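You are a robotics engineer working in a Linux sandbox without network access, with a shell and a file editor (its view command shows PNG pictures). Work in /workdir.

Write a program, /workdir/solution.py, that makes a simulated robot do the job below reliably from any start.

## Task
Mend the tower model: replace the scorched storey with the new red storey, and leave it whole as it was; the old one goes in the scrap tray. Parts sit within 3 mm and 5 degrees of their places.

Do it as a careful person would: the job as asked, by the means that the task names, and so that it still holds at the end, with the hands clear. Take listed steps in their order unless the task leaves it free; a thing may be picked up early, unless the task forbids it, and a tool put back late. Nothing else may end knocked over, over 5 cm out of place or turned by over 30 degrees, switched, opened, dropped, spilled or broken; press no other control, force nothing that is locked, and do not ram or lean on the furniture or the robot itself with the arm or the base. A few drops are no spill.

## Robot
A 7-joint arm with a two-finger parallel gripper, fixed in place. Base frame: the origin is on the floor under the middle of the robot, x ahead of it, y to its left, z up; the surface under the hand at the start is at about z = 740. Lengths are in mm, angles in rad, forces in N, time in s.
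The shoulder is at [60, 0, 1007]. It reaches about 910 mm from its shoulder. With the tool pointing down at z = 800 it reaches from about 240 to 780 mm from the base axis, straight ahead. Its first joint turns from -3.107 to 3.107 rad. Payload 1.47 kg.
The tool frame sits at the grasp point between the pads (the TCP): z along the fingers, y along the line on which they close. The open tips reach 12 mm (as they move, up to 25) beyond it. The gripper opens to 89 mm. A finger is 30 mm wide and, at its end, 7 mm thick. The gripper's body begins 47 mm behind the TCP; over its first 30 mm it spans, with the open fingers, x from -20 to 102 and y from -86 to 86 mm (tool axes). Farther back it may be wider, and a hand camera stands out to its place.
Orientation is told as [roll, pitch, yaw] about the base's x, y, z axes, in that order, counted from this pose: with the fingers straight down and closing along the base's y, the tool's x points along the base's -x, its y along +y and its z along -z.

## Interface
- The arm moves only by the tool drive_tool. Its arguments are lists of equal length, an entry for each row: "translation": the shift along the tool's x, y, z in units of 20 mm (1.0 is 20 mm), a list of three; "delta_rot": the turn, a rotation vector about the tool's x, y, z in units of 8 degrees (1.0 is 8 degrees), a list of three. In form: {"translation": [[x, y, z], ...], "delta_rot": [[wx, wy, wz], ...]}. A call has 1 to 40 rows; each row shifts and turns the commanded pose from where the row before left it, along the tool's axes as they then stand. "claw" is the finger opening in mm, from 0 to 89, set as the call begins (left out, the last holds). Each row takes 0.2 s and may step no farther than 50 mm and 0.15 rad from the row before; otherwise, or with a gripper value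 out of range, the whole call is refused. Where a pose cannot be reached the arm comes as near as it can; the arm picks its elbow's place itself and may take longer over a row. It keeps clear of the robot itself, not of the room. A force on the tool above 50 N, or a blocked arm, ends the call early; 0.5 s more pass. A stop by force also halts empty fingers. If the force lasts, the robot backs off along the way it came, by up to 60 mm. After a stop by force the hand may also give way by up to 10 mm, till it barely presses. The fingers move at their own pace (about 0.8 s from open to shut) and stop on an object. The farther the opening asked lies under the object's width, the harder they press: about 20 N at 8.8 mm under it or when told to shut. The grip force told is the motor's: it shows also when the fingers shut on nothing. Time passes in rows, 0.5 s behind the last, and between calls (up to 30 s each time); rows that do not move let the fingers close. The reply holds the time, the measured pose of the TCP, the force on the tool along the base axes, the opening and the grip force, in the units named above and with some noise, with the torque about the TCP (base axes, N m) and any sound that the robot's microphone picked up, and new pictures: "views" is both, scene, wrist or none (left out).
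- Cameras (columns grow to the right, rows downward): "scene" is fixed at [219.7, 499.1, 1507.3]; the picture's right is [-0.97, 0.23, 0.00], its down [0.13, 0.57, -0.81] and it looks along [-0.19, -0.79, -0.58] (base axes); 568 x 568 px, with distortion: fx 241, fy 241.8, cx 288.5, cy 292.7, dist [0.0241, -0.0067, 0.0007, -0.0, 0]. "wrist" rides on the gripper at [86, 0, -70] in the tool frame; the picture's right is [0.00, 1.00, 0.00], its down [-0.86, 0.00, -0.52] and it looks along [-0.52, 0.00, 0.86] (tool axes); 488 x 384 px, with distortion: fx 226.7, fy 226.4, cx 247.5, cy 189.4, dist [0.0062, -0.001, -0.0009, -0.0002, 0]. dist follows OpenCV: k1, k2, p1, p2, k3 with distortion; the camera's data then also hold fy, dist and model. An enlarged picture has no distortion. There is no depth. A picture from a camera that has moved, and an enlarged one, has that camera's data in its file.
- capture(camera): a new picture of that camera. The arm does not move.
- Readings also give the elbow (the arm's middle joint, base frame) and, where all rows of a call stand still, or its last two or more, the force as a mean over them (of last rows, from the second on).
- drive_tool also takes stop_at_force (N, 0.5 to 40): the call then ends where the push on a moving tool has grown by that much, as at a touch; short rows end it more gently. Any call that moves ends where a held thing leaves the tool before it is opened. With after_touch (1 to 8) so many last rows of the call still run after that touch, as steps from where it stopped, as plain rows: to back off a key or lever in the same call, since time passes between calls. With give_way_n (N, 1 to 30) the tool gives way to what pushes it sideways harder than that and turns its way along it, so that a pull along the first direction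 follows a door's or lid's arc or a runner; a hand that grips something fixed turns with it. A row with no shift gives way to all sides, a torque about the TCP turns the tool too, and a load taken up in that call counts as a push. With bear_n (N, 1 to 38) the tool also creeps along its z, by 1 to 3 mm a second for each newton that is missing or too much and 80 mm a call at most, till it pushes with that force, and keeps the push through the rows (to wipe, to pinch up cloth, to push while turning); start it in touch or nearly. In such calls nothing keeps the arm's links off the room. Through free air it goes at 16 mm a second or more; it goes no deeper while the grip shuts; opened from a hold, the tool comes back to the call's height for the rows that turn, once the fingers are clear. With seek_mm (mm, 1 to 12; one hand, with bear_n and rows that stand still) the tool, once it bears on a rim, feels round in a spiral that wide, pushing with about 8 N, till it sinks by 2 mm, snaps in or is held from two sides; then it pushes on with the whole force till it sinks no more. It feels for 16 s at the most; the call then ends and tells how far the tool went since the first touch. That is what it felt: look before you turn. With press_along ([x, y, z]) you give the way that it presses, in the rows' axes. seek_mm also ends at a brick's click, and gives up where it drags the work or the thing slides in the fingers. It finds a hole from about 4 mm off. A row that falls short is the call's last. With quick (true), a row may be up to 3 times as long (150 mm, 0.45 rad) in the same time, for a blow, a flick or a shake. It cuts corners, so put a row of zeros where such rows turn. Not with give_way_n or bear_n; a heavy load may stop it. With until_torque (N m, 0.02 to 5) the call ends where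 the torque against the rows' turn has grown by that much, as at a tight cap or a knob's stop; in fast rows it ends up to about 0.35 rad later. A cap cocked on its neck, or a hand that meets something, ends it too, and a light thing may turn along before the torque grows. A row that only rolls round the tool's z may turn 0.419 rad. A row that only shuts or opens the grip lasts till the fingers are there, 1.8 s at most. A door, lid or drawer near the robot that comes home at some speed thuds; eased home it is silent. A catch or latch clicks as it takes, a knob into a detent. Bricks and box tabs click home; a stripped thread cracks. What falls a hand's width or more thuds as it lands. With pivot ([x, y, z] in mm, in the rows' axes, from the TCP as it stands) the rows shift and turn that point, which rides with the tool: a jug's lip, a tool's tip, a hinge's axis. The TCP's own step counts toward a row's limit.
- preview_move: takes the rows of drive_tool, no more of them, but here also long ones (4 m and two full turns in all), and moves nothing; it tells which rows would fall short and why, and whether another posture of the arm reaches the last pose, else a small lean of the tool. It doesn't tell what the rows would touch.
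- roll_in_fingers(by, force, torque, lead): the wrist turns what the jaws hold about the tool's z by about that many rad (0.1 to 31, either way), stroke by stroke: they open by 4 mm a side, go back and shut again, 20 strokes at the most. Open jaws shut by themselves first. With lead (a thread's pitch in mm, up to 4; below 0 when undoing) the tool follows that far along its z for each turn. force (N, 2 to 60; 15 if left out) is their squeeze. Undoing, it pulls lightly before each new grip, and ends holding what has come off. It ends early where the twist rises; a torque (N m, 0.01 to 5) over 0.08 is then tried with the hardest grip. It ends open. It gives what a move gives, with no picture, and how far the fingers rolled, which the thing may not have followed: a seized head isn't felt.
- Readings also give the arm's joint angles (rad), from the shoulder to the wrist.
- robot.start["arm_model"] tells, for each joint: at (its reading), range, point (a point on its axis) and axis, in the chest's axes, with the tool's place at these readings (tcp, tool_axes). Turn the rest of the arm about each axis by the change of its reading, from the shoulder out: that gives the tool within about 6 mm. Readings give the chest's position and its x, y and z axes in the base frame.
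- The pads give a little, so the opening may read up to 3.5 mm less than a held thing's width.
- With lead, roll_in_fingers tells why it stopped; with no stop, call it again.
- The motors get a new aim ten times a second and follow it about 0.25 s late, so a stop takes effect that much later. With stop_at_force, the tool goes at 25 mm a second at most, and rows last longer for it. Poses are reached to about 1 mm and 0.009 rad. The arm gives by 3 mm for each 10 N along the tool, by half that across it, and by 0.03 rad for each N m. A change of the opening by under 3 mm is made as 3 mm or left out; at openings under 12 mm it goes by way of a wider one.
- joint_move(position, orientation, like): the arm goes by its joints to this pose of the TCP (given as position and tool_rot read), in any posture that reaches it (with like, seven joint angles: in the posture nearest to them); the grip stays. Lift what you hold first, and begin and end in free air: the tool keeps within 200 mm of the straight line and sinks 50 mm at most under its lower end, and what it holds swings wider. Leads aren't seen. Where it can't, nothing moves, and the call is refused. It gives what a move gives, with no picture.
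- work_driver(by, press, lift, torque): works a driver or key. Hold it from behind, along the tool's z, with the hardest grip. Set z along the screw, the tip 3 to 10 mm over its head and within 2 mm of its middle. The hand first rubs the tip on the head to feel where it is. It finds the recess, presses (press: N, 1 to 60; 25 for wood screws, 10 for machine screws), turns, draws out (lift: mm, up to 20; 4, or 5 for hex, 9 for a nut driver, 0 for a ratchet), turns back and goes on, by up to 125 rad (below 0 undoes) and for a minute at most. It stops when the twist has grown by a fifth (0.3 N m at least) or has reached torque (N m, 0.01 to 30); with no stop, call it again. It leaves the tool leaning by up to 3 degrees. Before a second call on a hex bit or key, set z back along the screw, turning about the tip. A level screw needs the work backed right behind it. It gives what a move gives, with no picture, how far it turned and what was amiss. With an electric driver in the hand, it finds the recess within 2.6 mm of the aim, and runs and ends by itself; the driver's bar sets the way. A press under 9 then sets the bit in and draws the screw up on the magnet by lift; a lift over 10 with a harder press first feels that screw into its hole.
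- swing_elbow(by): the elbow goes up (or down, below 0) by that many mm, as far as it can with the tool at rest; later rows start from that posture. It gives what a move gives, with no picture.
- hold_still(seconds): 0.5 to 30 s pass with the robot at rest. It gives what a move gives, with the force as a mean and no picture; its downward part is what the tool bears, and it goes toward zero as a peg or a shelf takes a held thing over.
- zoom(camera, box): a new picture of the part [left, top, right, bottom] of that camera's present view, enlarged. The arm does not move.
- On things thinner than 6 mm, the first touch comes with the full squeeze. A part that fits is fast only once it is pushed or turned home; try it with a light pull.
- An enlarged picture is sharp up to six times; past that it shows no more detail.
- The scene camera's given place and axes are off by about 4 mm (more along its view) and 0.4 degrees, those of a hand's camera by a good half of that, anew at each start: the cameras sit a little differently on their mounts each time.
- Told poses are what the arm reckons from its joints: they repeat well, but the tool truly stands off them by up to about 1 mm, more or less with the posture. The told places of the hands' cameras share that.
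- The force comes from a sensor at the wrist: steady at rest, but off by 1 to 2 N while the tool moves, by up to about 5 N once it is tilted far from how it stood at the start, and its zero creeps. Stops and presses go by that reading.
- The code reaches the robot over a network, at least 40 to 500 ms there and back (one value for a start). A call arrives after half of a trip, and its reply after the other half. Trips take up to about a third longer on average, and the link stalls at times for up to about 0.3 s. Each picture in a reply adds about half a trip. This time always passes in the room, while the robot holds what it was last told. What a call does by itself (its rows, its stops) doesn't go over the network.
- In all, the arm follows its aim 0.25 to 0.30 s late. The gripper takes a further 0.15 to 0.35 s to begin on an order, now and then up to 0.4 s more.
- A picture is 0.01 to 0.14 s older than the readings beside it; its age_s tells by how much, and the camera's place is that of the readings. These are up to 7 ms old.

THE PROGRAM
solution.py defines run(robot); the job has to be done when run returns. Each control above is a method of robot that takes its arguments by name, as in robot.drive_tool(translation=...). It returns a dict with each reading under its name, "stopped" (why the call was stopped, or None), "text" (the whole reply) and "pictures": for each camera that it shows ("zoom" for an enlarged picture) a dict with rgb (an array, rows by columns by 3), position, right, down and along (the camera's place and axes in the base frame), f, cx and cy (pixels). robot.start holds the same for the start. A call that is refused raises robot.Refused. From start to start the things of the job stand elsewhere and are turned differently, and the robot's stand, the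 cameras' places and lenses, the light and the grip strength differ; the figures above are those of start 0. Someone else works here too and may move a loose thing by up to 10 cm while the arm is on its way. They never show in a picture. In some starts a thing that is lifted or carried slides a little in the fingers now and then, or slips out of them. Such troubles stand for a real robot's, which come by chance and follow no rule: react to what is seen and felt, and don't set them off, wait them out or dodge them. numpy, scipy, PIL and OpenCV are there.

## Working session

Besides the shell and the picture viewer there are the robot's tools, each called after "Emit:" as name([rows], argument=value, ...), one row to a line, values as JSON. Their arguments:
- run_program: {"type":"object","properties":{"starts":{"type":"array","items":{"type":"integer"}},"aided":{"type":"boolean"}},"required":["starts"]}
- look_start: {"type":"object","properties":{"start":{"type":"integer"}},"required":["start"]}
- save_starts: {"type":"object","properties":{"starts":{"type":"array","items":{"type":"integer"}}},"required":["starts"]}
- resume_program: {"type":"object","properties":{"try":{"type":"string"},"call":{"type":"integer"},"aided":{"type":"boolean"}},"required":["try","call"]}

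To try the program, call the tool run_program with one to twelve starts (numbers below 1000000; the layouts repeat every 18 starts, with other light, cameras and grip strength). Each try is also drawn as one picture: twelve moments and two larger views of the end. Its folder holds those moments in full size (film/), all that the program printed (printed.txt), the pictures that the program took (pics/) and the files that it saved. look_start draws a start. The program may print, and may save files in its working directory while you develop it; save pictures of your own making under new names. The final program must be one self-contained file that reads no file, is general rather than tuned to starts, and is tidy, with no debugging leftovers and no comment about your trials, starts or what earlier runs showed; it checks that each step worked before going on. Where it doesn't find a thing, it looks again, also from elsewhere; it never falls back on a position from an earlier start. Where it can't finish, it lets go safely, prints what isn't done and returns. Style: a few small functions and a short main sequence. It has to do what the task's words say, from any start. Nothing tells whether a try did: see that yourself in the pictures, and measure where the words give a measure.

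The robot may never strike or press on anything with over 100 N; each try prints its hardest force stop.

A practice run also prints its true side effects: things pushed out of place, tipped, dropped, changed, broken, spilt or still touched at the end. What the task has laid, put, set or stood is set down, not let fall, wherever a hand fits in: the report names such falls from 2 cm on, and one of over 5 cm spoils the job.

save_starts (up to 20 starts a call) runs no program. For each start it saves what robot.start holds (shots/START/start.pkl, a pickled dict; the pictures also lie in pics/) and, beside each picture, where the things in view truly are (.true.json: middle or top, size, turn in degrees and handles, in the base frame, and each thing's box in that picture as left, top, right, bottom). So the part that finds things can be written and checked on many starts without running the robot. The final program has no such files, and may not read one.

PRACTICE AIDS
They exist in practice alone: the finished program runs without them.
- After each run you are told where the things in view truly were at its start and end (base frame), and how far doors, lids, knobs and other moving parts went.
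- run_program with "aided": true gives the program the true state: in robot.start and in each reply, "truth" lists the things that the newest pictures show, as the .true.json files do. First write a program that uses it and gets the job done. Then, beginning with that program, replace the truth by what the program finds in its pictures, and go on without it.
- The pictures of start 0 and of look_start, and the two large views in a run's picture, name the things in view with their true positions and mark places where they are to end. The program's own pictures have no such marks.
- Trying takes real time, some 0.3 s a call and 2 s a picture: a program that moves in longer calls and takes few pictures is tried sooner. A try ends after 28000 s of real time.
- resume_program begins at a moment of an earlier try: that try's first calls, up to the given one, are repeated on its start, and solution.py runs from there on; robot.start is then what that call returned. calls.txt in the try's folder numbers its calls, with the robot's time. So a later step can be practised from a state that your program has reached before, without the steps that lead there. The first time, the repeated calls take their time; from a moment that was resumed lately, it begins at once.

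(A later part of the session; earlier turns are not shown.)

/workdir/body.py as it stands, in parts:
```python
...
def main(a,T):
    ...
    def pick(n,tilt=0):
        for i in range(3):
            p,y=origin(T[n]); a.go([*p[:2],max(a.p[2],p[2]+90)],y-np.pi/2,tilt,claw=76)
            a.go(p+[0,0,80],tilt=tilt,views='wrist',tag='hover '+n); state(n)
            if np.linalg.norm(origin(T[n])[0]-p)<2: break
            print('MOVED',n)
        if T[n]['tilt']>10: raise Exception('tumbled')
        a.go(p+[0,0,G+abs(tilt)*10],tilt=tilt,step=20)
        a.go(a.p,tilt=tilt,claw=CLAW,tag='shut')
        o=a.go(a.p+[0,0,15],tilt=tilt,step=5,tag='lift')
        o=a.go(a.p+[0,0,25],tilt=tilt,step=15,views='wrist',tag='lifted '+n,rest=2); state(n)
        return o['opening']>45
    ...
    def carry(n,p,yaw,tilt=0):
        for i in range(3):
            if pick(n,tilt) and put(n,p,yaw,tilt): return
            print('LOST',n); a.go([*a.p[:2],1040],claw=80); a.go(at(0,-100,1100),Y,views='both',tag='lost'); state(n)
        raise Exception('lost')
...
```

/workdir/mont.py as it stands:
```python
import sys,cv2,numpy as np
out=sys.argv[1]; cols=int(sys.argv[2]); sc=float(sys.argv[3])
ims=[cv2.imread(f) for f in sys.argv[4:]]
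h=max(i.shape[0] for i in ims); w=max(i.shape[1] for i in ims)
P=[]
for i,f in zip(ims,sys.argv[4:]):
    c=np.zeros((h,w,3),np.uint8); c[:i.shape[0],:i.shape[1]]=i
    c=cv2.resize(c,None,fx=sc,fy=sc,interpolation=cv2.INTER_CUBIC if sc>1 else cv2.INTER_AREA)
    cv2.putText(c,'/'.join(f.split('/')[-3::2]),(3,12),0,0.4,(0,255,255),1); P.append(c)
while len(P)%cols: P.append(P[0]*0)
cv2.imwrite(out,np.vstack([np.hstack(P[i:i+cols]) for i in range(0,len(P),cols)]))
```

Emit:
run_program(starts=[0,1,2,3,4,5], aided=true)

```text
start 0: the program ran to its end; ended at 273 s after 151 calls; force stops 0; side effects: none; picture: runs/005_start0/film.png
truly, at the start (base frame, mm): grey storey middle [534.0, -463.0, 775.0], turned -135.0 degrees; red storey middle [607.0, -264.0, 759.0], turned -27.0 degrees; cream storey middle [530.0, -460.0, 837.0], turned -135.0 degrees; yellow storey middle [534.0, -463.0, 868.0], turned -135.0 degrees; blue storey middle [530.0, -460.0, 899.0], turned -135.0 degrees; white storey middle [534.0, -463.0, 930.0], turned -135.0 degrees; model roof middle [534.0, -463.0, 964.0], turned -135.0 degrees; scorched storey middle [534.0, -463.0, 806.0], turned -135.0 degrees; scrap tray top [339.0, -735.0, 744.0], turned -135.0 degrees
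truly, at the end (base frame, mm): grey storey middle [534.0, -463.0, 775.0], turned -135.0 degrees; red storey middle [534.0, -463.0, 806.0], turned -135.0 degrees; cream storey middle [531.0, -459.0, 837.0], turned -135.0 degrees; yellow storey middle [535.0, -463.0, 868.0], turned -136.0 degrees; blue storey middle [531.0, -459.0, 899.0], turned -135.0 degrees; white storey middle [534.0, -463.0, 930.0], turned -135.0 degrees; model roof middle [534.0, -464.0, 964.0], turned -135.0 degrees; scorched storey middle [339.0, -735.0, 763.0], turned -159.0 degrees; scrap tray top [339.0, -735.0, 744.0], turned -135.0 degrees; tower baseboard middle [534.0, -463.0, 752.0], turned -135.0 degrees
mod seat -0.1; whi seat -0.4; blu seat -0.4; yel seat -0.5; cre seat -0.2; sco seat 0.1; MOVED red storey
red seat -0.1; cre seat 4.6; yel seat 1.6; blu seat 6.3; whi seat -0.2; mod seat -0.4;

start 1: the program crashed; ended at 82 s after 49 calls; force stops 0; side effects: none; picture: runs/005_start1/film.png
truly, at the start (base frame, mm): grey storey middle [463.0, -392.0, 775.0], turned -135.0 degrees; red storey middle [567.0, -214.0, 759.0], turned 147.0 degrees; cream storey middle [460.0, -389.0, 837.0], turned -135.0 degrees; yellow storey middle [463.0, -392.0, 868.0], turned -135.0 degrees; blue storey middle [460.0, -389.0, 899.0], turned -135.0 degrees; white storey middle [463.0, -392.0, 930.0], turned -135.0 degrees; model roof middle [463.0, -392.0, 964.0], turned -135.0 degrees; scorched storey middle [463.0, -392.0, 806.0], turned -135.0 degrees; scrap tray top [269.0, -665.0, 744.0], turned -135.0 degrees
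truly, at the end (base frame, mm): grey storey middle [463.0, -392.0, 775.0], turned -135.0 degrees; red storey middle [567.0, -214.0, 759.0], turned 147.0 degrees; cream storey middle [459.0, -389.0, 837.0], turned -135.0 degrees; yellow storey middle [474.0, -391.0, 874.0], turned -140.0 degrees; blue storey middle [247.0, -347.0, 759.0], turned -135.0 degrees; white storey middle [335.0, -265.0, 759.0], turned -135.0 degrees; model roof middle [317.0, -482.0, 762.0], turned -135.0 degrees; scorched storey middle [463.0, -392.0, 806.0], turned -135.0 degrees; scrap tray top [269.0, -665.0, 744.0], turned -135.0 degrees; tower baseboard middle [463.0, -392.0, 752.0], turned -135.0 degrees; leaflet middle [790.0, -433.0, 873.0], turned -141.0 degrees; scrap tray middle [269.0, -665.0, 754.0], turned -135.0 degrees
mod seat 0.1; whi seat 0.1; blu seat 0.1; LOST yellow storey
Traceback (most recent call last):
  File "solution.py", line 41, in run
    try: main(a,T)
         ~~~~^^^^^
  File "solution.py", line 88, in main
    carry(n,s,Y); a.go([*a.p[:2],942-31*k+60])
    ~~~~~^^^^^^^
  File "solution.py", line 84, in carry
    if pick(n,tilt) and put(n,p,yaw,tilt): return
       ~~~~^^^^^^^^
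  File "solution.py", line 64, in pick
    if T[n]['tilt']>10: raise Exception('tumbled')
                        ^^^^^^^^^^^^^^^^^^^^^^^^^^
Exception: tumbled

start 2: the program ran to its end; ended at 257 s after 149 calls; force stops 0; side effects: none; picture: runs/005_start2/film.png
truly, at the start (base frame, mm): grey storey middle [499.0, -357.0, 775.0], turned -135.0 degrees; red storey middle [627.0, -83.0, 759.0], turned -162.0 degrees; cream storey middle [495.0, -354.0, 837.0], turned -135.0 degrees; yellow storey middle [499.0, -357.0, 868.0], turned -135.0 degrees; blue storey middle [495.0, -354.0, 899.0], turned -135.0 degrees; white storey middle [499.0, -357.0, 930.0], turned -135.0 degrees; model roof middle [498.0, -357.0, 964.0], turned -135.0 degrees; scorched storey middle [499.0, -357.0, 806.0], turned -135.0 degrees; scrap tray top [304.0, -629.0, 744.0], turned -135.0 degrees; tower baseboard middle [499.0, -357.0, 752.0], turned -135.0 degrees
truly, at the end (base frame, mm): grey storey middle [499.0, -357.0, 775.0], turned -135.0 degrees; red storey middle [500.0, -357.0, 806.0], turned -135.0 degrees; cream storey middle [497.0, -354.0, 837.0], turned -135.0 degrees; yellow storey middle [500.0, -357.0, 868.0], turned -135.0 degrees; blue storey middle [496.0, -354.0, 899.0], turned -135.0 degrees; white storey middle [499.0, -357.0, 930.0], turned -135.0 degrees; model roof middle [500.0, -357.0, 964.0], turned -135.0 degrees; scorched storey middle [304.0, -629.0, 763.0], turned -159.0 degrees; scrap tray top [304.0, -629.0, 744.0], turned -135.0 degrees; tower baseboard middle [499.0, -357.0, 752.0], turned -135.0 degrees
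mod seat -0.7; whi seat -0.4; blu seat -1.4; yel seat -0.5; cre seat -0.1; sco seat 0.2; red seat 5.7; cre seat 6.3; yel seat 0.1; blu seat -0.1; whi seat -1.0; mod seat -0.1;

start 3: the program ran to its end; ended at 248 s after 149 calls; force stops 0; side effects: none; picture: runs/005_start3/film.png
truly, at the start (base frame, mm): grey storey middle [499.0, -357.0, 775.0], turned -135.0 degrees; red storey middle [590.0, -203.0, 759.0], turned -172.0 degrees; cream storey middle [495.0, -354.0, 837.0], turned -135.0 degrees; yellow storey middle [499.0, -357.0, 868.0], turned -135.0 degrees; blue storey middle [495.0, -354.0, 899.0], turned -135.0 degrees; white storey middle [499.0, -357.0, 930.0], turned -135.0 degrees; model roof middle [498.0, -357.0, 964.0], turned -135.0 degrees; scorched storey middle [499.0, -357.0, 806.0], turned -135.0 degrees; scrap tray top [304.0, -629.0, 744.0], turned -135.0 degrees
truly, at the end (base frame, mm): grey storey middle [498.0, -358.0, 775.0], turned -135.0 degrees; red storey middle [498.0, -358.0, 806.0], turned -135.0 degrees; cream storey middle [495.0, -354.0, 837.0], turned -135.0 degrees; yellow storey middle [499.0, -358.0, 868.0], turned -135.0 degrees; blue storey middle [495.0, -354.0, 899.0], turned -135.0 degrees; white storey middle [498.0, -358.0, 930.0], turned -135.0 degrees; model roof middle [498.0, -358.0, 964.0], turned -135.0 degrees; scorched storey middle [303.0, -630.0, 763.0], turned -159.0 degrees; scrap tray top [304.0, -629.0, 744.0], turned -135.0 degrees; tower baseboard middle [497.0, -358.0, 752.0], turned -135.0 degrees
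mod seat -0.8; whi seat 0.5; blu seat -0.1; yel seat -0.1; cre seat 0.0; sco seat 0.0; red seat 6.0; cre seat 0.8; yel seat 0.2; blu seat -0.3; whi seat -0.6; mod seat 0.0;

start 4: the program ran to its end; ended at 311 s after 149 calls; force stops 0; side effects: none; picture: runs/005_start4/film.png
truly, at the start (base frame, mm): grey storey middle [499.0, -357.0, 775.0], turned -135.0 degrees; red storey middle [574.0, -184.0, 759.0], turned 138.0 degrees; cream storey middle [495.0, -354.0, 837.0], turned -135.0 degrees; yellow storey middle [499.0, -357.0, 868.0], turned -135.0 degrees; blue storey middle [495.0, -354.0, 899.0], turned -135.0 degrees; white storey middle [499.0, -357.0, 930.0], turned -135.0 degrees; model roof middle [498.0, -357.0, 964.0], turned -135.0 degrees; scorched storey middle [499.0, -357.0, 806.0], turned -135.0 degrees; scrap tray top [304.0, -629.0, 744.0], turned -135.0 degrees
truly, at the end (base frame, mm): grey storey middle [499.0, -357.0, 775.0], turned -135.0 degrees; red storey middle [499.0, -357.0, 806.0], turned -135.0 degrees; cream storey middle [496.0, -353.0, 837.0], turned -135.0 degrees; yellow storey middle [499.0, -357.0, 868.0], turned -135.0 degrees; blue storey middle [496.0, -354.0, 899.0], turned -135.0 degrees; white storey middle [499.0, -357.0, 930.0], turned -135.0 degrees; model roof middle [499.0, -357.0, 964.0], turned -135.0 degrees; scorched storey middle [304.0, -630.0, 763.0], turned -159.0 degrees; scrap tray top [304.0, -629.0, 744.0], turned -135.0 degrees; tower baseboard middle [499.0, -357.0, 752.0], turned -135.0 degrees
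mod seat -0.1; whi seat -0.7; blu seat -0.2; yel seat 0.1; cre seat -0.2; sco seat 0.3; red seat -0.4; cre seat 0.0; yel seat 0.4; blu seat -0.1; whi seat -0.3; mod seat 0.2;

start 5: the program ran to its end; ended at 293 s after 149 calls; force stops 0; side effects: none; picture: runs/005_start5/film.png
truly, at the start (base frame, mm): grey storey middle [534.0, -392.0, 775.0], turned -135.0 degrees; red storey middle [525.0, -169.0, 759.0], turned 118.0 degrees; cream storey middle [530.0, -389.0, 837.0], turned -135.0 degrees; yellow storey middle [534.0, -392.0, 868.0], turned -135.0 degrees; blue storey middle [530.0, -389.0, 899.0], turned -135.0 degrees; white storey middle [534.0, -392.0, 930.0], turned -135.0 degrees; model roof middle [534.0, -392.0, 964.0], turned -135.0 degrees; scorched storey middle [534.0, -392.0, 806.0], turned -135.0 degrees; scrap tray top [339.0, -665.0, 744.0], turned -135.0 degrees
truly, at the end (base frame, mm): grey storey middle [534.0, -393.0, 775.0], turned -135.0 degrees; red storey middle [534.0, -393.0, 806.0], turned -135.0 degrees; cream storey middle [530.0, -389.0, 837.0], turned -135.0 degrees; yellow storey middle [533.0, -392.0, 868.0], turned -135.0 degrees; blue storey middle [530.0, -389.0, 899.0], turned -135.0 degrees; white storey middle [534.0, -393.0, 930.0], turned -135.0 degrees; model roof middle [533.0, -392.0, 964.0], turned -135.0 degrees; scorched storey middle [338.0, -665.0, 763.0], turned -157.0 degrees; scrap tray top [339.0, -665.0, 744.0], turned -135.0 degrees; tower baseboard middle [534.0, -392.0, 752.0], turned -135.0 degrees
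mod seat -0.7; whi seat -0.1; blu seat -0.1; yel seat -0.1; cre seat 0.0; sco seat 0.1; red seat -0.5; cre seat 0.3; yel seat 0.5; blu seat -0.8; whi seat -0.4; mod seat -0.3;
```

```bash
cd /workdir; d=runs/005_start1; tail -22 $d/moves.txt | cut -c1-260; grep TRUE runs/005_start0/moves.txt | grep red; for s in 0 2 3 4 5; do echo $s; grep TRUE runs/005_start$s/moves.txt | awk '{print}' | grep -v ' 7[0-9]\.[0-9] 0\.' | sed 's/.*TRUE//; s/storey.*\] \([-0-9.]*\) \([0-9]*\) .*rel/\1 \2/' | cut -c1-60 | paste - - ; done; python3 mont.py pics/a.png 3 1 $(ls $d/pics/*.png | tail -n 6)
```

```text
 [ 250.9 -349.6  947.5] 2.356 -> 57.0 [250.8, -348.8, 947.3] [0.004, 0.001, 2.354] F [0.2, 0.6, -0.4] [-0.08, 0.02, 0.0] op 53.9 27.7 None [-0.417, -0.269, -0.613, 2.328, -0.182, 1.04, -0.134] []
over blue storey [ 250.9 -349.6  792.5] 2.356 -> 58.9 [250.5, -349.1, 792.6] [0.004, 0.001, 2.354] F [0.1, 0.6, -0.4] [-0.09, 0.03, 0.0] op 53.9 27.5 None [-0.398, 0.119, -0.66, 2.51, 0.136, 0.539, -0.384] []
   TRUE blue storey [247.0, -347.0, 785.0] -135.0 0 [765.0, 804.0] rel [ 1.   0.9 27.6] 53.9 27.5 58.9
down [ 250.9 -349.6  757.5] 2.356 -> 61.8 [251.4, -350.3, 767.6] [0.004, 0.001, 2.354] F [-0.4, 0.8, 1.2] [-0.13, -0.01, 0.0] op 53.9 27.8 stopped in row 11: the force on the tool changed by as much as was asked; the commanded pose now lies on the row's line, 
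open [ 251.4 -350.3  767.6] 2.356 -> 63.0 [250.6, -349.3, 767.7] [0.004, 0.001, 2.354] F [0.0, 0.3, 0.2] [-0.03, 0.01, 0.0] op 72.5 0.1 None [-0.431, 0.206, -0.607, 2.512, 0.255, 0.469, -0.469] [('mean force', [-0.04, 0.37, 0.4])]
left blue storey [ 251.4 -350.3  822.6] 2.356 -> 64.2 [250.6, -349.0, 822.3] [0.004, 0.003, 2.354] F [-0.3, 0.3, 0.5] [-0.05, -0.05, 0.0] op 72.5 0.2 None [-0.38, 0.016, -0.688, 2.498, 0.012, 0.627, -0.291] []
   TRUE blue storey [247.0, -347.0, 759.0] -135.0 0 [740.0, 779.0] rel [ 0.8  0.8 82.3] 72.5 0.2 64.2
 [ 251.4 -350.3  940. ] 2.356 -> 65.5 [250.5, -349.4, 939.8] [0.005, 0.005, 2.355] F [-0.1, 0.6, 0.0] [-0.08, -0.02, 0.0] op 72.5 0.0 None [-0.405, -0.264, -0.63, 2.344, -0.185, 1.012, -0.134] []
 [ 463. -393.  940.] 2.356 -> 68.2 [461.9, -392.2, 939.9] [0.004, 0.003, 2.355] F [-0.4, 0.2, 0.0] [-0.02, -0.06, 0.0] op 76.3 0.0 None [-0.325, 0.367, -0.522, 1.7, 0.195, 1.124, -0.115] []
hover yellow storey [ 463. -393.  929.] 2.356 -> 69.9 [462.8, -392.3, 929.6] [0.004, 0.003, 2.355] F [-0.1, 0.2, 0.1] [-0.03, -0.02, 0.0] op 76.3 0.0 None [-0.328, 0.379, -0.518, 1.712, 0.202, 1.101, -0.12] []
   TRUE yellow storey [463.0, -393.0, 868.0] -135.0 0 [849.0, 888.0] rel [ 0.4  0.  80.6] 76.3 0.0 69.9
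 [ 463.  -393.   876.5] 2.356 -> 71.2 [462.2, -392.9, 876.7] [0.004, 0.003, 2.355] F [0.0, 0.4, 0.4] [-0.05, -0.01, 0.0] op 76.3 0.1 None [-0.342, 0.44, -0.494, 1.785, 0.243, 0.974, -0.147] []
shut [ 463.  -393.   876.5] 2.356 -> 73.2 [462.6, -392.5, 876.9] [0.004, 0.002, 2.356] F [0.0, 0.4, 0.7] [-0.06, -0.02, 0.0] op 53.9 27.9 None [-0.342, 0.44, -0.494, 1.785, 0.243, 0.976, -0.147] [('mean force', [0.07, 0.44, 0.61])]
lift [ 463.  -393.   891.5] 2.356 -> 74.5 [462.4, -392.0, 891.8] [0.002, 0.002, 2.356] F [0.0, 0.4, -0.5] [-0.05, 0.0, 0.01] op 53.9 27.5 None [-0.339, 0.419, -0.499, 1.768, 0.229, 1.011, -0.138] []
lifted yellow storey [ 463.  -393.   916.5] 2.356 -> 75.9 [463.1, -392.6, 916.7] [0.002, 0.003, 2.354] F [0.0, 0.0, 0.1] [-0.02, -0.01, 0.01] op 43.5 0.0 stopped in row 4: the held thing left the tool; the commanded pose is now the measured one [-0.335, 0.391,
   TRUE yellow storey [467.0, -395.0, 875.0] -135.0 12 [849.0, 902.0] rel [ 4.2 -1.2 67.7] 43.5 0.0 75.9
 [ 463.1 -392.6 1040. ] 2.356 -> 77.4 [462.6, -392.3, 1038.9] [0.002, 0.003, 2.354] F [0.4, 0.7, -0.1] [-0.09, 0.06, 0.0] op 79.5 0.0 None [-0.347, 0.325, -0.524, 1.464, 0.161, 1.391, -0.089] []
lost [ 392.3 -321.3 1100. ] 2.356 -> 78.7 [391.8, -319.8, 1098.4] [0.001, 0.007, 2.356] F [0.0, 1.0, -0.1] [-0.14, 0.0, 0.0] op 79.5 0.0 None [-0.239, -0.07, -0.504, 1.735, -0.037, 1.463, 0.049] []
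   TRUE yellow storey [474.0, -391.0, 874.0] -140.0 11 [848.0, 899.0] rel [106.7  -8.1 251.1] 79.5 0.0 78.7
 [ 474. -391. 1100.] 2.269 -> 80.5 [473.9, -390.0, 1099.6] [0.002, 0.003, 2.264] F [-0.1, 0.4, 0.5] [-0.05, -0.02, 0.0] op 75.7 0.2 None [-0.37, 0.394, -0.541, 1.199, 0.197, 1.597, 0.009] []
hover yellow storey [ 474. -391.  928.] 2.269 -> 82.1 [473.8, -391.0, 928.5] [0.002, 0.002, 2.264] F [-0.7, 0.5, 0.6] [-0.07, -0.12, 0.01] op 75.7 0.0 None [-0.328, 0.405, -0.508, 1.679, 0.213, 1.11, -0.019] []
   TRUE yellow storey [474.0, -391.0, 874.0] -140.0 11 [848.0, 899.0] rel [-0.  -0.3 80.5] 75.7 0.0 82.1
   TRUE red storey [645.0, -324.0, 759.0] -29.0 0 [740.0, 779.0] rel [-36.1  61.4  80.5] 75.7 0.2 143.4
   TRUE red storey [645.0, -324.0, 759.0] -29.0 0 [740.0, 779.0] rel [ 0.1 -0.3 80.2] 75.7 0.1 145.5
   TRUE red storey [645.0, -324.0, 800.0] -29.0 0 [781.0, 820.0] rel [-0.3 -0.2 27.2] 54.1 19.2 151.7
   TRUE red storey [533.0, -462.0, 831.0] -135.0 0 [811.0, 851.0] rel [-1.  -0.  27.8] 54.1 19.7 157.5
   TRUE red storey [534.0, -462.0, 806.0] -135.0 0 [787.0, 826.0] rel [ 0.2 -0.5 81.7] 71.5 0.0 163.2
0
 model roof [534.0, -463.0, 1004.0] -135.0 0 [982.0, 1026.0]	 model roof [389.0, -551.0, 787.0] -135.0 0 [765.0, 809.0] r
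 white -135.0 0 [ 0.6  0.5 27.2] 54.1 20.2 38.1	 white -135.0 0 [ 0.1 -0.5 27.1] 54.1 19.7 42.2
 blue -135.0 0 [ 0.7 -0.1 27.5] 54.1 19.5 58.8	 blue -135.0 0 [ 1.2 -0.4 27.4] 54.1 20.1 63.1
 yellow -135.0 0 [ 0.  -0.3 26.8] 54.1 19.5 79.3	 yellow -135.0 0 [ 0.5 -0.4 27.2] 54.1 19.8 83.8
 cream -135.0 0 [ 0.4  0.3 27.5] 54.1 19.8 101.0	 cream -135.0 0 [ 0.3 -0.3 27.1] 54.1 19.7 106.1
 scorched -135.0 0 [-10.6  -0.3  29.4] 54.1 20.4 123.1	 scorched -159.0 0 [-10.1   0.4  29.5] 54.1 19.6 127.8
 red -29.0 0 [-0.3 -0.2 27.2] 54.1 19.2 151.7	 red -135.0 0 [-1.  -0.  27.8] 54.1 19.7 157.5
 cream -135.0 0 [ 1.5 -0.4 26.8] 54.1 19.8 173.8	 cream -135.0 0 [ 0.8  0.2 26.9] 54.1 20.2 180.4
 yellow -135.0 0 [-1.  -0.2 29.5] 54.1 19.7 196.7	 yellow -135.0 0 [-0.9 -0.3 29.4] 54.1 19.8 202.1
 blue -135.0 0 [ 0.6  0.1 27.4] 54.1 20.2 217.6	 blue -135.0 0 [ 0.3 -0.4 27.1] 54.1 19.5 222.6
 white -135.0 0 [ 0.1  0.6 27.5] 54.1 19.8 237.4	 white -135.0 0 [-0.8 -0.4 27.1] 54.1 20.1 242.4
 model roof [389.0, -552.0, 802.0] -135.0 0 [780.0, 824.0] r	 model roof [534.0, -464.0, 988.0] -135.0 0 [966.0, 1010.0] 
2
 model roof [499.0, -357.0, 1004.0] -135.0 0 [982.0, 1026.0]	 model roof [355.0, -446.0, 787.0] -135.0 0 [765.0, 809.0] r
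 white -135.0 0 [ 1.5 -0.1 27.2] 54.1 27.5 35.8	 white -135.0 0 [ 1.2 -0.3 26.6] 54.1 27.2 40.8
 blue -135.0 0 [ 0.1 -0.1 26.4] 54.1 28.0 57.9	 blue -135.0 0 [ 0.1 -0.3 26.6] 54.1 27.6 62.2
 yellow -135.0 0 [ 0.6 -0.8 27.4] 54.1 27.8 78.1	 yellow -135.0 0 [ 0.4  0.5 27.6] 54.1 27.6 82.2
 cream -135.0 0 [-0.3 -0.4 27.5] 54.1 27.3 98.4	 cream -135.0 0 [ 0.4 -0.1 27.7] 54.1 27.6 102.7
 scorched -135.0 0 [-10.8  -0.3  29.5] 54.1 27.8 118.9	 scorched -159.0 0 [-10.1   0.1  29.4] 54.1 27.8 123.2
 red -162.0 0 [ 2.1 -0.4 26.9] 54.1 27.6 143.8	 red -135.0 0 [ 1.4 -0.3 27. ] 54.1 27.6 148.8
 cream -135.0 0 [ 0.  -0.6 27.7] 54.1 27.9 163.5	 cream -135.0 0 [-0.2 -0.4 28.3] 54.1 27.4 168.5
 yellow -136.0 0 [ 1.2  0.1 27.3] 54.1 27.6 183.3	 yellow -135.0 0 [ 0.8 -0.9 27.8] 54.1 27.5 187.9
 blue -135.0 0 [ 0.6 -0.4 27.4] 54.1 27.3 203.7	 blue -135.0 0 [ 0.8 -0.2 27.2] 54.1 27.3 208.4
 white -135.0 0 [-0.  -0.1 26.6] 54.1 27.9 223.9	 white -135.0 0 [-0.3 -0.4 26.7] 54.1 27.9 228.5
 model roof [355.0, -445.0, 802.0] -135.0 0 [780.0, 824.0] r	 model roof [499.0, -356.0, 989.0] -135.0 0 [967.0, 1011.0] 
3
 model roof [498.0, -358.0, 1005.0] -135.0 0 [983.0, 1027.0]	 model roof [354.0, -447.0, 788.0] -135.0 0 [766.0, 810.0] r
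 white -135.0 0 [ 0.3  1.3 27.3] 54.0 28.1 34.9	 white -135.0 0 [ 0.7  0.1 28.1] 54.0 28.2 39.1
 blue -135.0 0 [ 0.7  1.4 27.3] 54.0 27.6 54.6	 blue -135.0 0 [ 0.8  0.9 27.6] 54.0 28.0 59.0
 yellow -135.0 0 [-0.2  0.9 26.9] 54.0 27.8 74.3	 yellow -135.0 0 [-0.2  0.7 27.5] 54.0 28.1 78.7
 cream -135.0 0 [ 0.7  0.7 27.3] 54.0 27.4 94.8	 cream -135.0 0 [ 1.2  0.6 27.5] 54.0 28.1 99.2
 scorched -135.0 0 [-11.    0.7  29.5] 54.0 27.6 115.2	 scorched -159.0 0 [-11.1   1.4  29.5] 54.0 27.2 119.6
 red -172.0 0 [ 0.1  0.6 28.1] 54.0 27.7 137.3	 red -135.0 0 [-0.1  0.6 28.4] 54.0 28.0 141.2
 cream -135.0 0 [-1.   0.3 28.9] 54.0 28.5 155.7	 cream -135.0 0 [-1.1  1.2 28.3] 54.0 27.6 160.6
 yellow -135.0 0 [ 0.1  0.7 27.7] 54.0 27.9 175.6	 yellow -135.0 0 [ 0.4  0.7 28.2] 54.0 27.9 180.7
 blue -135.0 0 [ 0.4  0.8 27.7] 54.0 27.9 195.8	 blue -135.0 0 [ 1.1  1.  27.7] 54.0 27.4 200.5
 white -135.0 0 [ 0.2  0.6 27. ] 54.0 27.6 215.8	 white -135.0 0 [-0.2  1.2 27.8] 54.0 27.7 220.3
 model roof [353.0, -448.0, 802.0] -135.0 0 [780.0, 824.0] r	 model roof [498.0, -358.0, 989.0] -135.0 0 [967.0, 1011.0] 
4
 model roof [498.0, -357.0, 1004.0] -135.0 0 [982.0, 1026.0]	 model roof [355.0, -446.0, 787.0] -135.0 0 [765.0, 810.0] r
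 white -135.0 0 [-0.1 -0.  26.8] 54.0 21.2 42.6	 white -135.0 0 [ 0.9 -0.2 26.5] 54.0 21.6 47.5
 blue -135.0 0 [ 0.4  0.2 27.1] 54.0 22.4 67.1	 blue -135.0 0 [ 0.7  0.1 27.5] 54.0 21.6 72.2
 yellow -135.0 0 [-0.2  0.6 27.6] 54.0 21.6 91.5	 yellow -135.0 0 [-0.3 -0.5 27.3] 54.0 21.7 96.7
 cream -135.0 0 [ 0.3 -0.4 27. ] 54.0 21.9 116.5	 cream -135.0 0 [ 0.1 -0.6 27.5] 54.0 21.5 122.3
 scorched -135.0 0 [-10.3  -0.3  29.3] 54.0 21.6 142.6	 scorched -159.0 0 [-9.8 -0.6 29.2] 54.0 21.9 147.6
 red 138.0 0 [ 0.3 -0.3 27.5] 54.0 21.6 170.8	 red -135.0 0 [ 0.6  0.1 26.9] 54.0 21.4 177.0
 cream -135.0 0 [-0.   0.1 27.3] 54.0 22.0 196.1	 cream -135.0 0 [-1.1 -0.6 27.7] 54.0 21.6 202.9
 yellow -135.0 0 [-0.2  0.4 28.3] 54.0 22.3 221.3	 yellow -135.0 0 [ 0.1 -0.6 28.1] 54.0 21.4 227.2
 blue -135.0 0 [ 1.5  0.4 27.2] 54.0 22.0 245.8	 blue -135.0 0 [ 0.5 -0.1 27.5] 54.0 21.5 251.7
 white -135.0 0 [ 2.2  0.4 27.4] 54.0 22.0 270.5	 white -135.0 0 [ 1.9 -0.1 27.1] 54.0 21.5 276.2
 model roof [354.0, -446.0, 802.0] -135.0 0 [780.0, 824.0] r	 model roof [499.0, -357.0, 989.0] -135.0 0 [967.0, 1011.0] 
5
 model roof [534.0, -392.0, 1004.0] -135.0 0 [982.0, 1026.0]	 model roof [389.0, -480.0, 787.0] -135.0 0 [765.0, 809.0] r
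 white -135.0 0 [ 0.8  0.4 27.4] 54.0 27.7 39.3	 white -135.0 0 [ 0.8  0.6 27.2] 54.0 27.5 43.8
 blue -135.0 0 [ 0.8  0.4 26.9] 54.0 27.8 61.7	 blue -135.0 0 [-0.2  0.5 27.7] 54.0 27.3 66.3
 yellow -135.0 0 [ 0.4 -0.2 27.1] 54.0 27.9 84.3	 yellow -135.0 0 [ 0.3  0.8 27.3] 54.0 28.1 89.2
 cream -135.0 0 [ 1.1  0.6 27.6] 54.0 27.6 107.5	 cream -135.0 0 [ 1.5  0.7 27.5] 54.0 27.5 112.9
 scorched -135.0 0 [-10.3   0.3  29. ] 54.0 27.7 131.5	 scorched -157.0 0 [-10.4   0.4  30. ] 54.0 28.0 136.3
 red 118.0 0 [-0.1 -0.6 27.5] 54.0 27.8 158.4	 red -135.0 0 [-0.2  0.3 27. ] 54.0 27.6 164.6
 cream -135.0 0 [ 1.   0.2 27.8] 54.0 27.7 182.2	 cream -135.0 0 [ 1.5  0.2 27.9] 54.0 27.2 188.8
 yellow -135.0 0 [ 0.5  0.7 28.4] 54.0 27.8 205.8	 yellow -135.0 0 [-0.4  0.4 28.1] 54.0 27.9 212.5
 blue -135.0 0 [ 0.3 -0.1 27.2] 54.0 28.0 231.2	 blue -135.0 0 [ 0.7  0.6 26.5] 54.0 27.4 238.1
 white -135.0 0 [ 0.6  0.4 26.9] 54.0 28.1 255.0	 white -135.0 0 [ 0.6  0.5 27.3] 54.0 28.0 260.3
 model roof [388.0, -481.0, 802.0] -135.0 0 [779.0, 824.0] r	 model roof [534.0, -393.0, 989.0] -135.0 0 [967.0, 1011.0] 
```

View /workdir/pics/a.png

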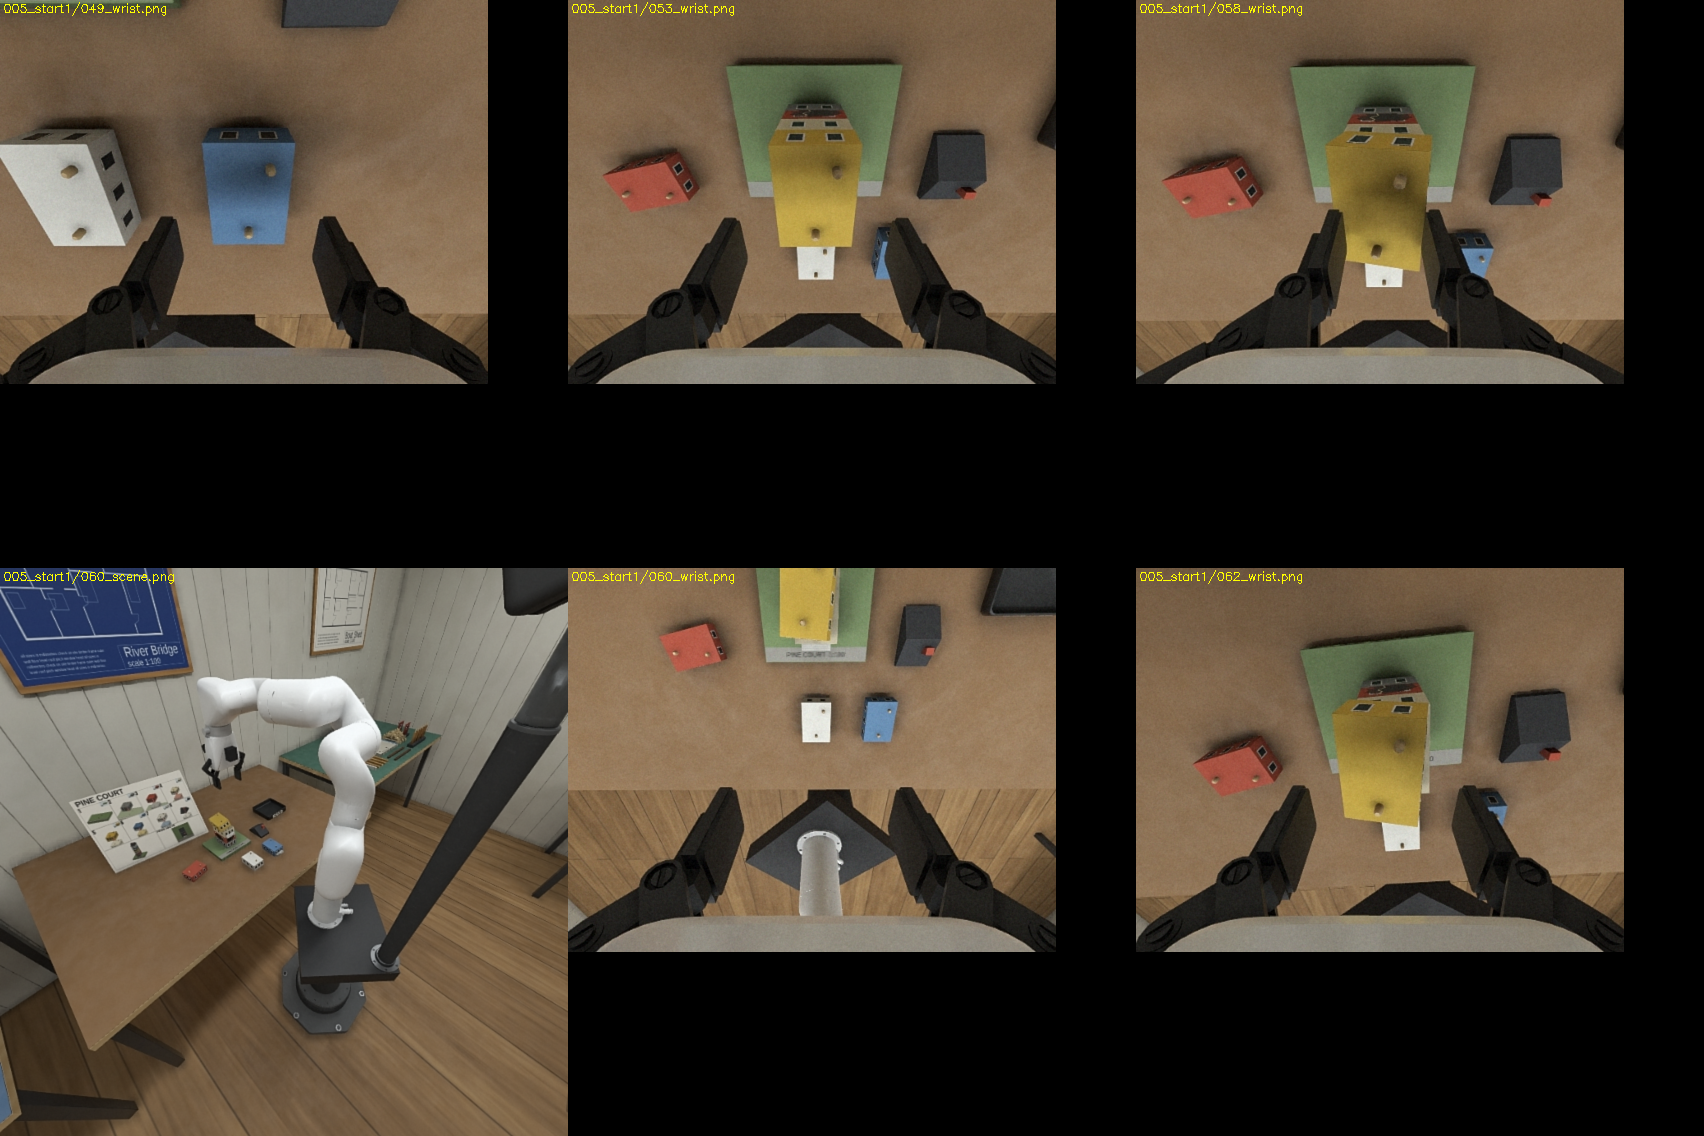

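```bash
cd /workdir; sed -i "s/if T\[n\]\['tilt'\]>10: raise/if T[n]['tilt']>30: raise/; s/print('LOST',n);/print('LOST',n,T[n],a.last['position']);/; s/print('MOVED',n)/print('MOVED',n,p,T[n]['centre'],T[n]['yaw'])/" body.py; cat lib0.py body.py > solution.py
```

```text
(no output)
```

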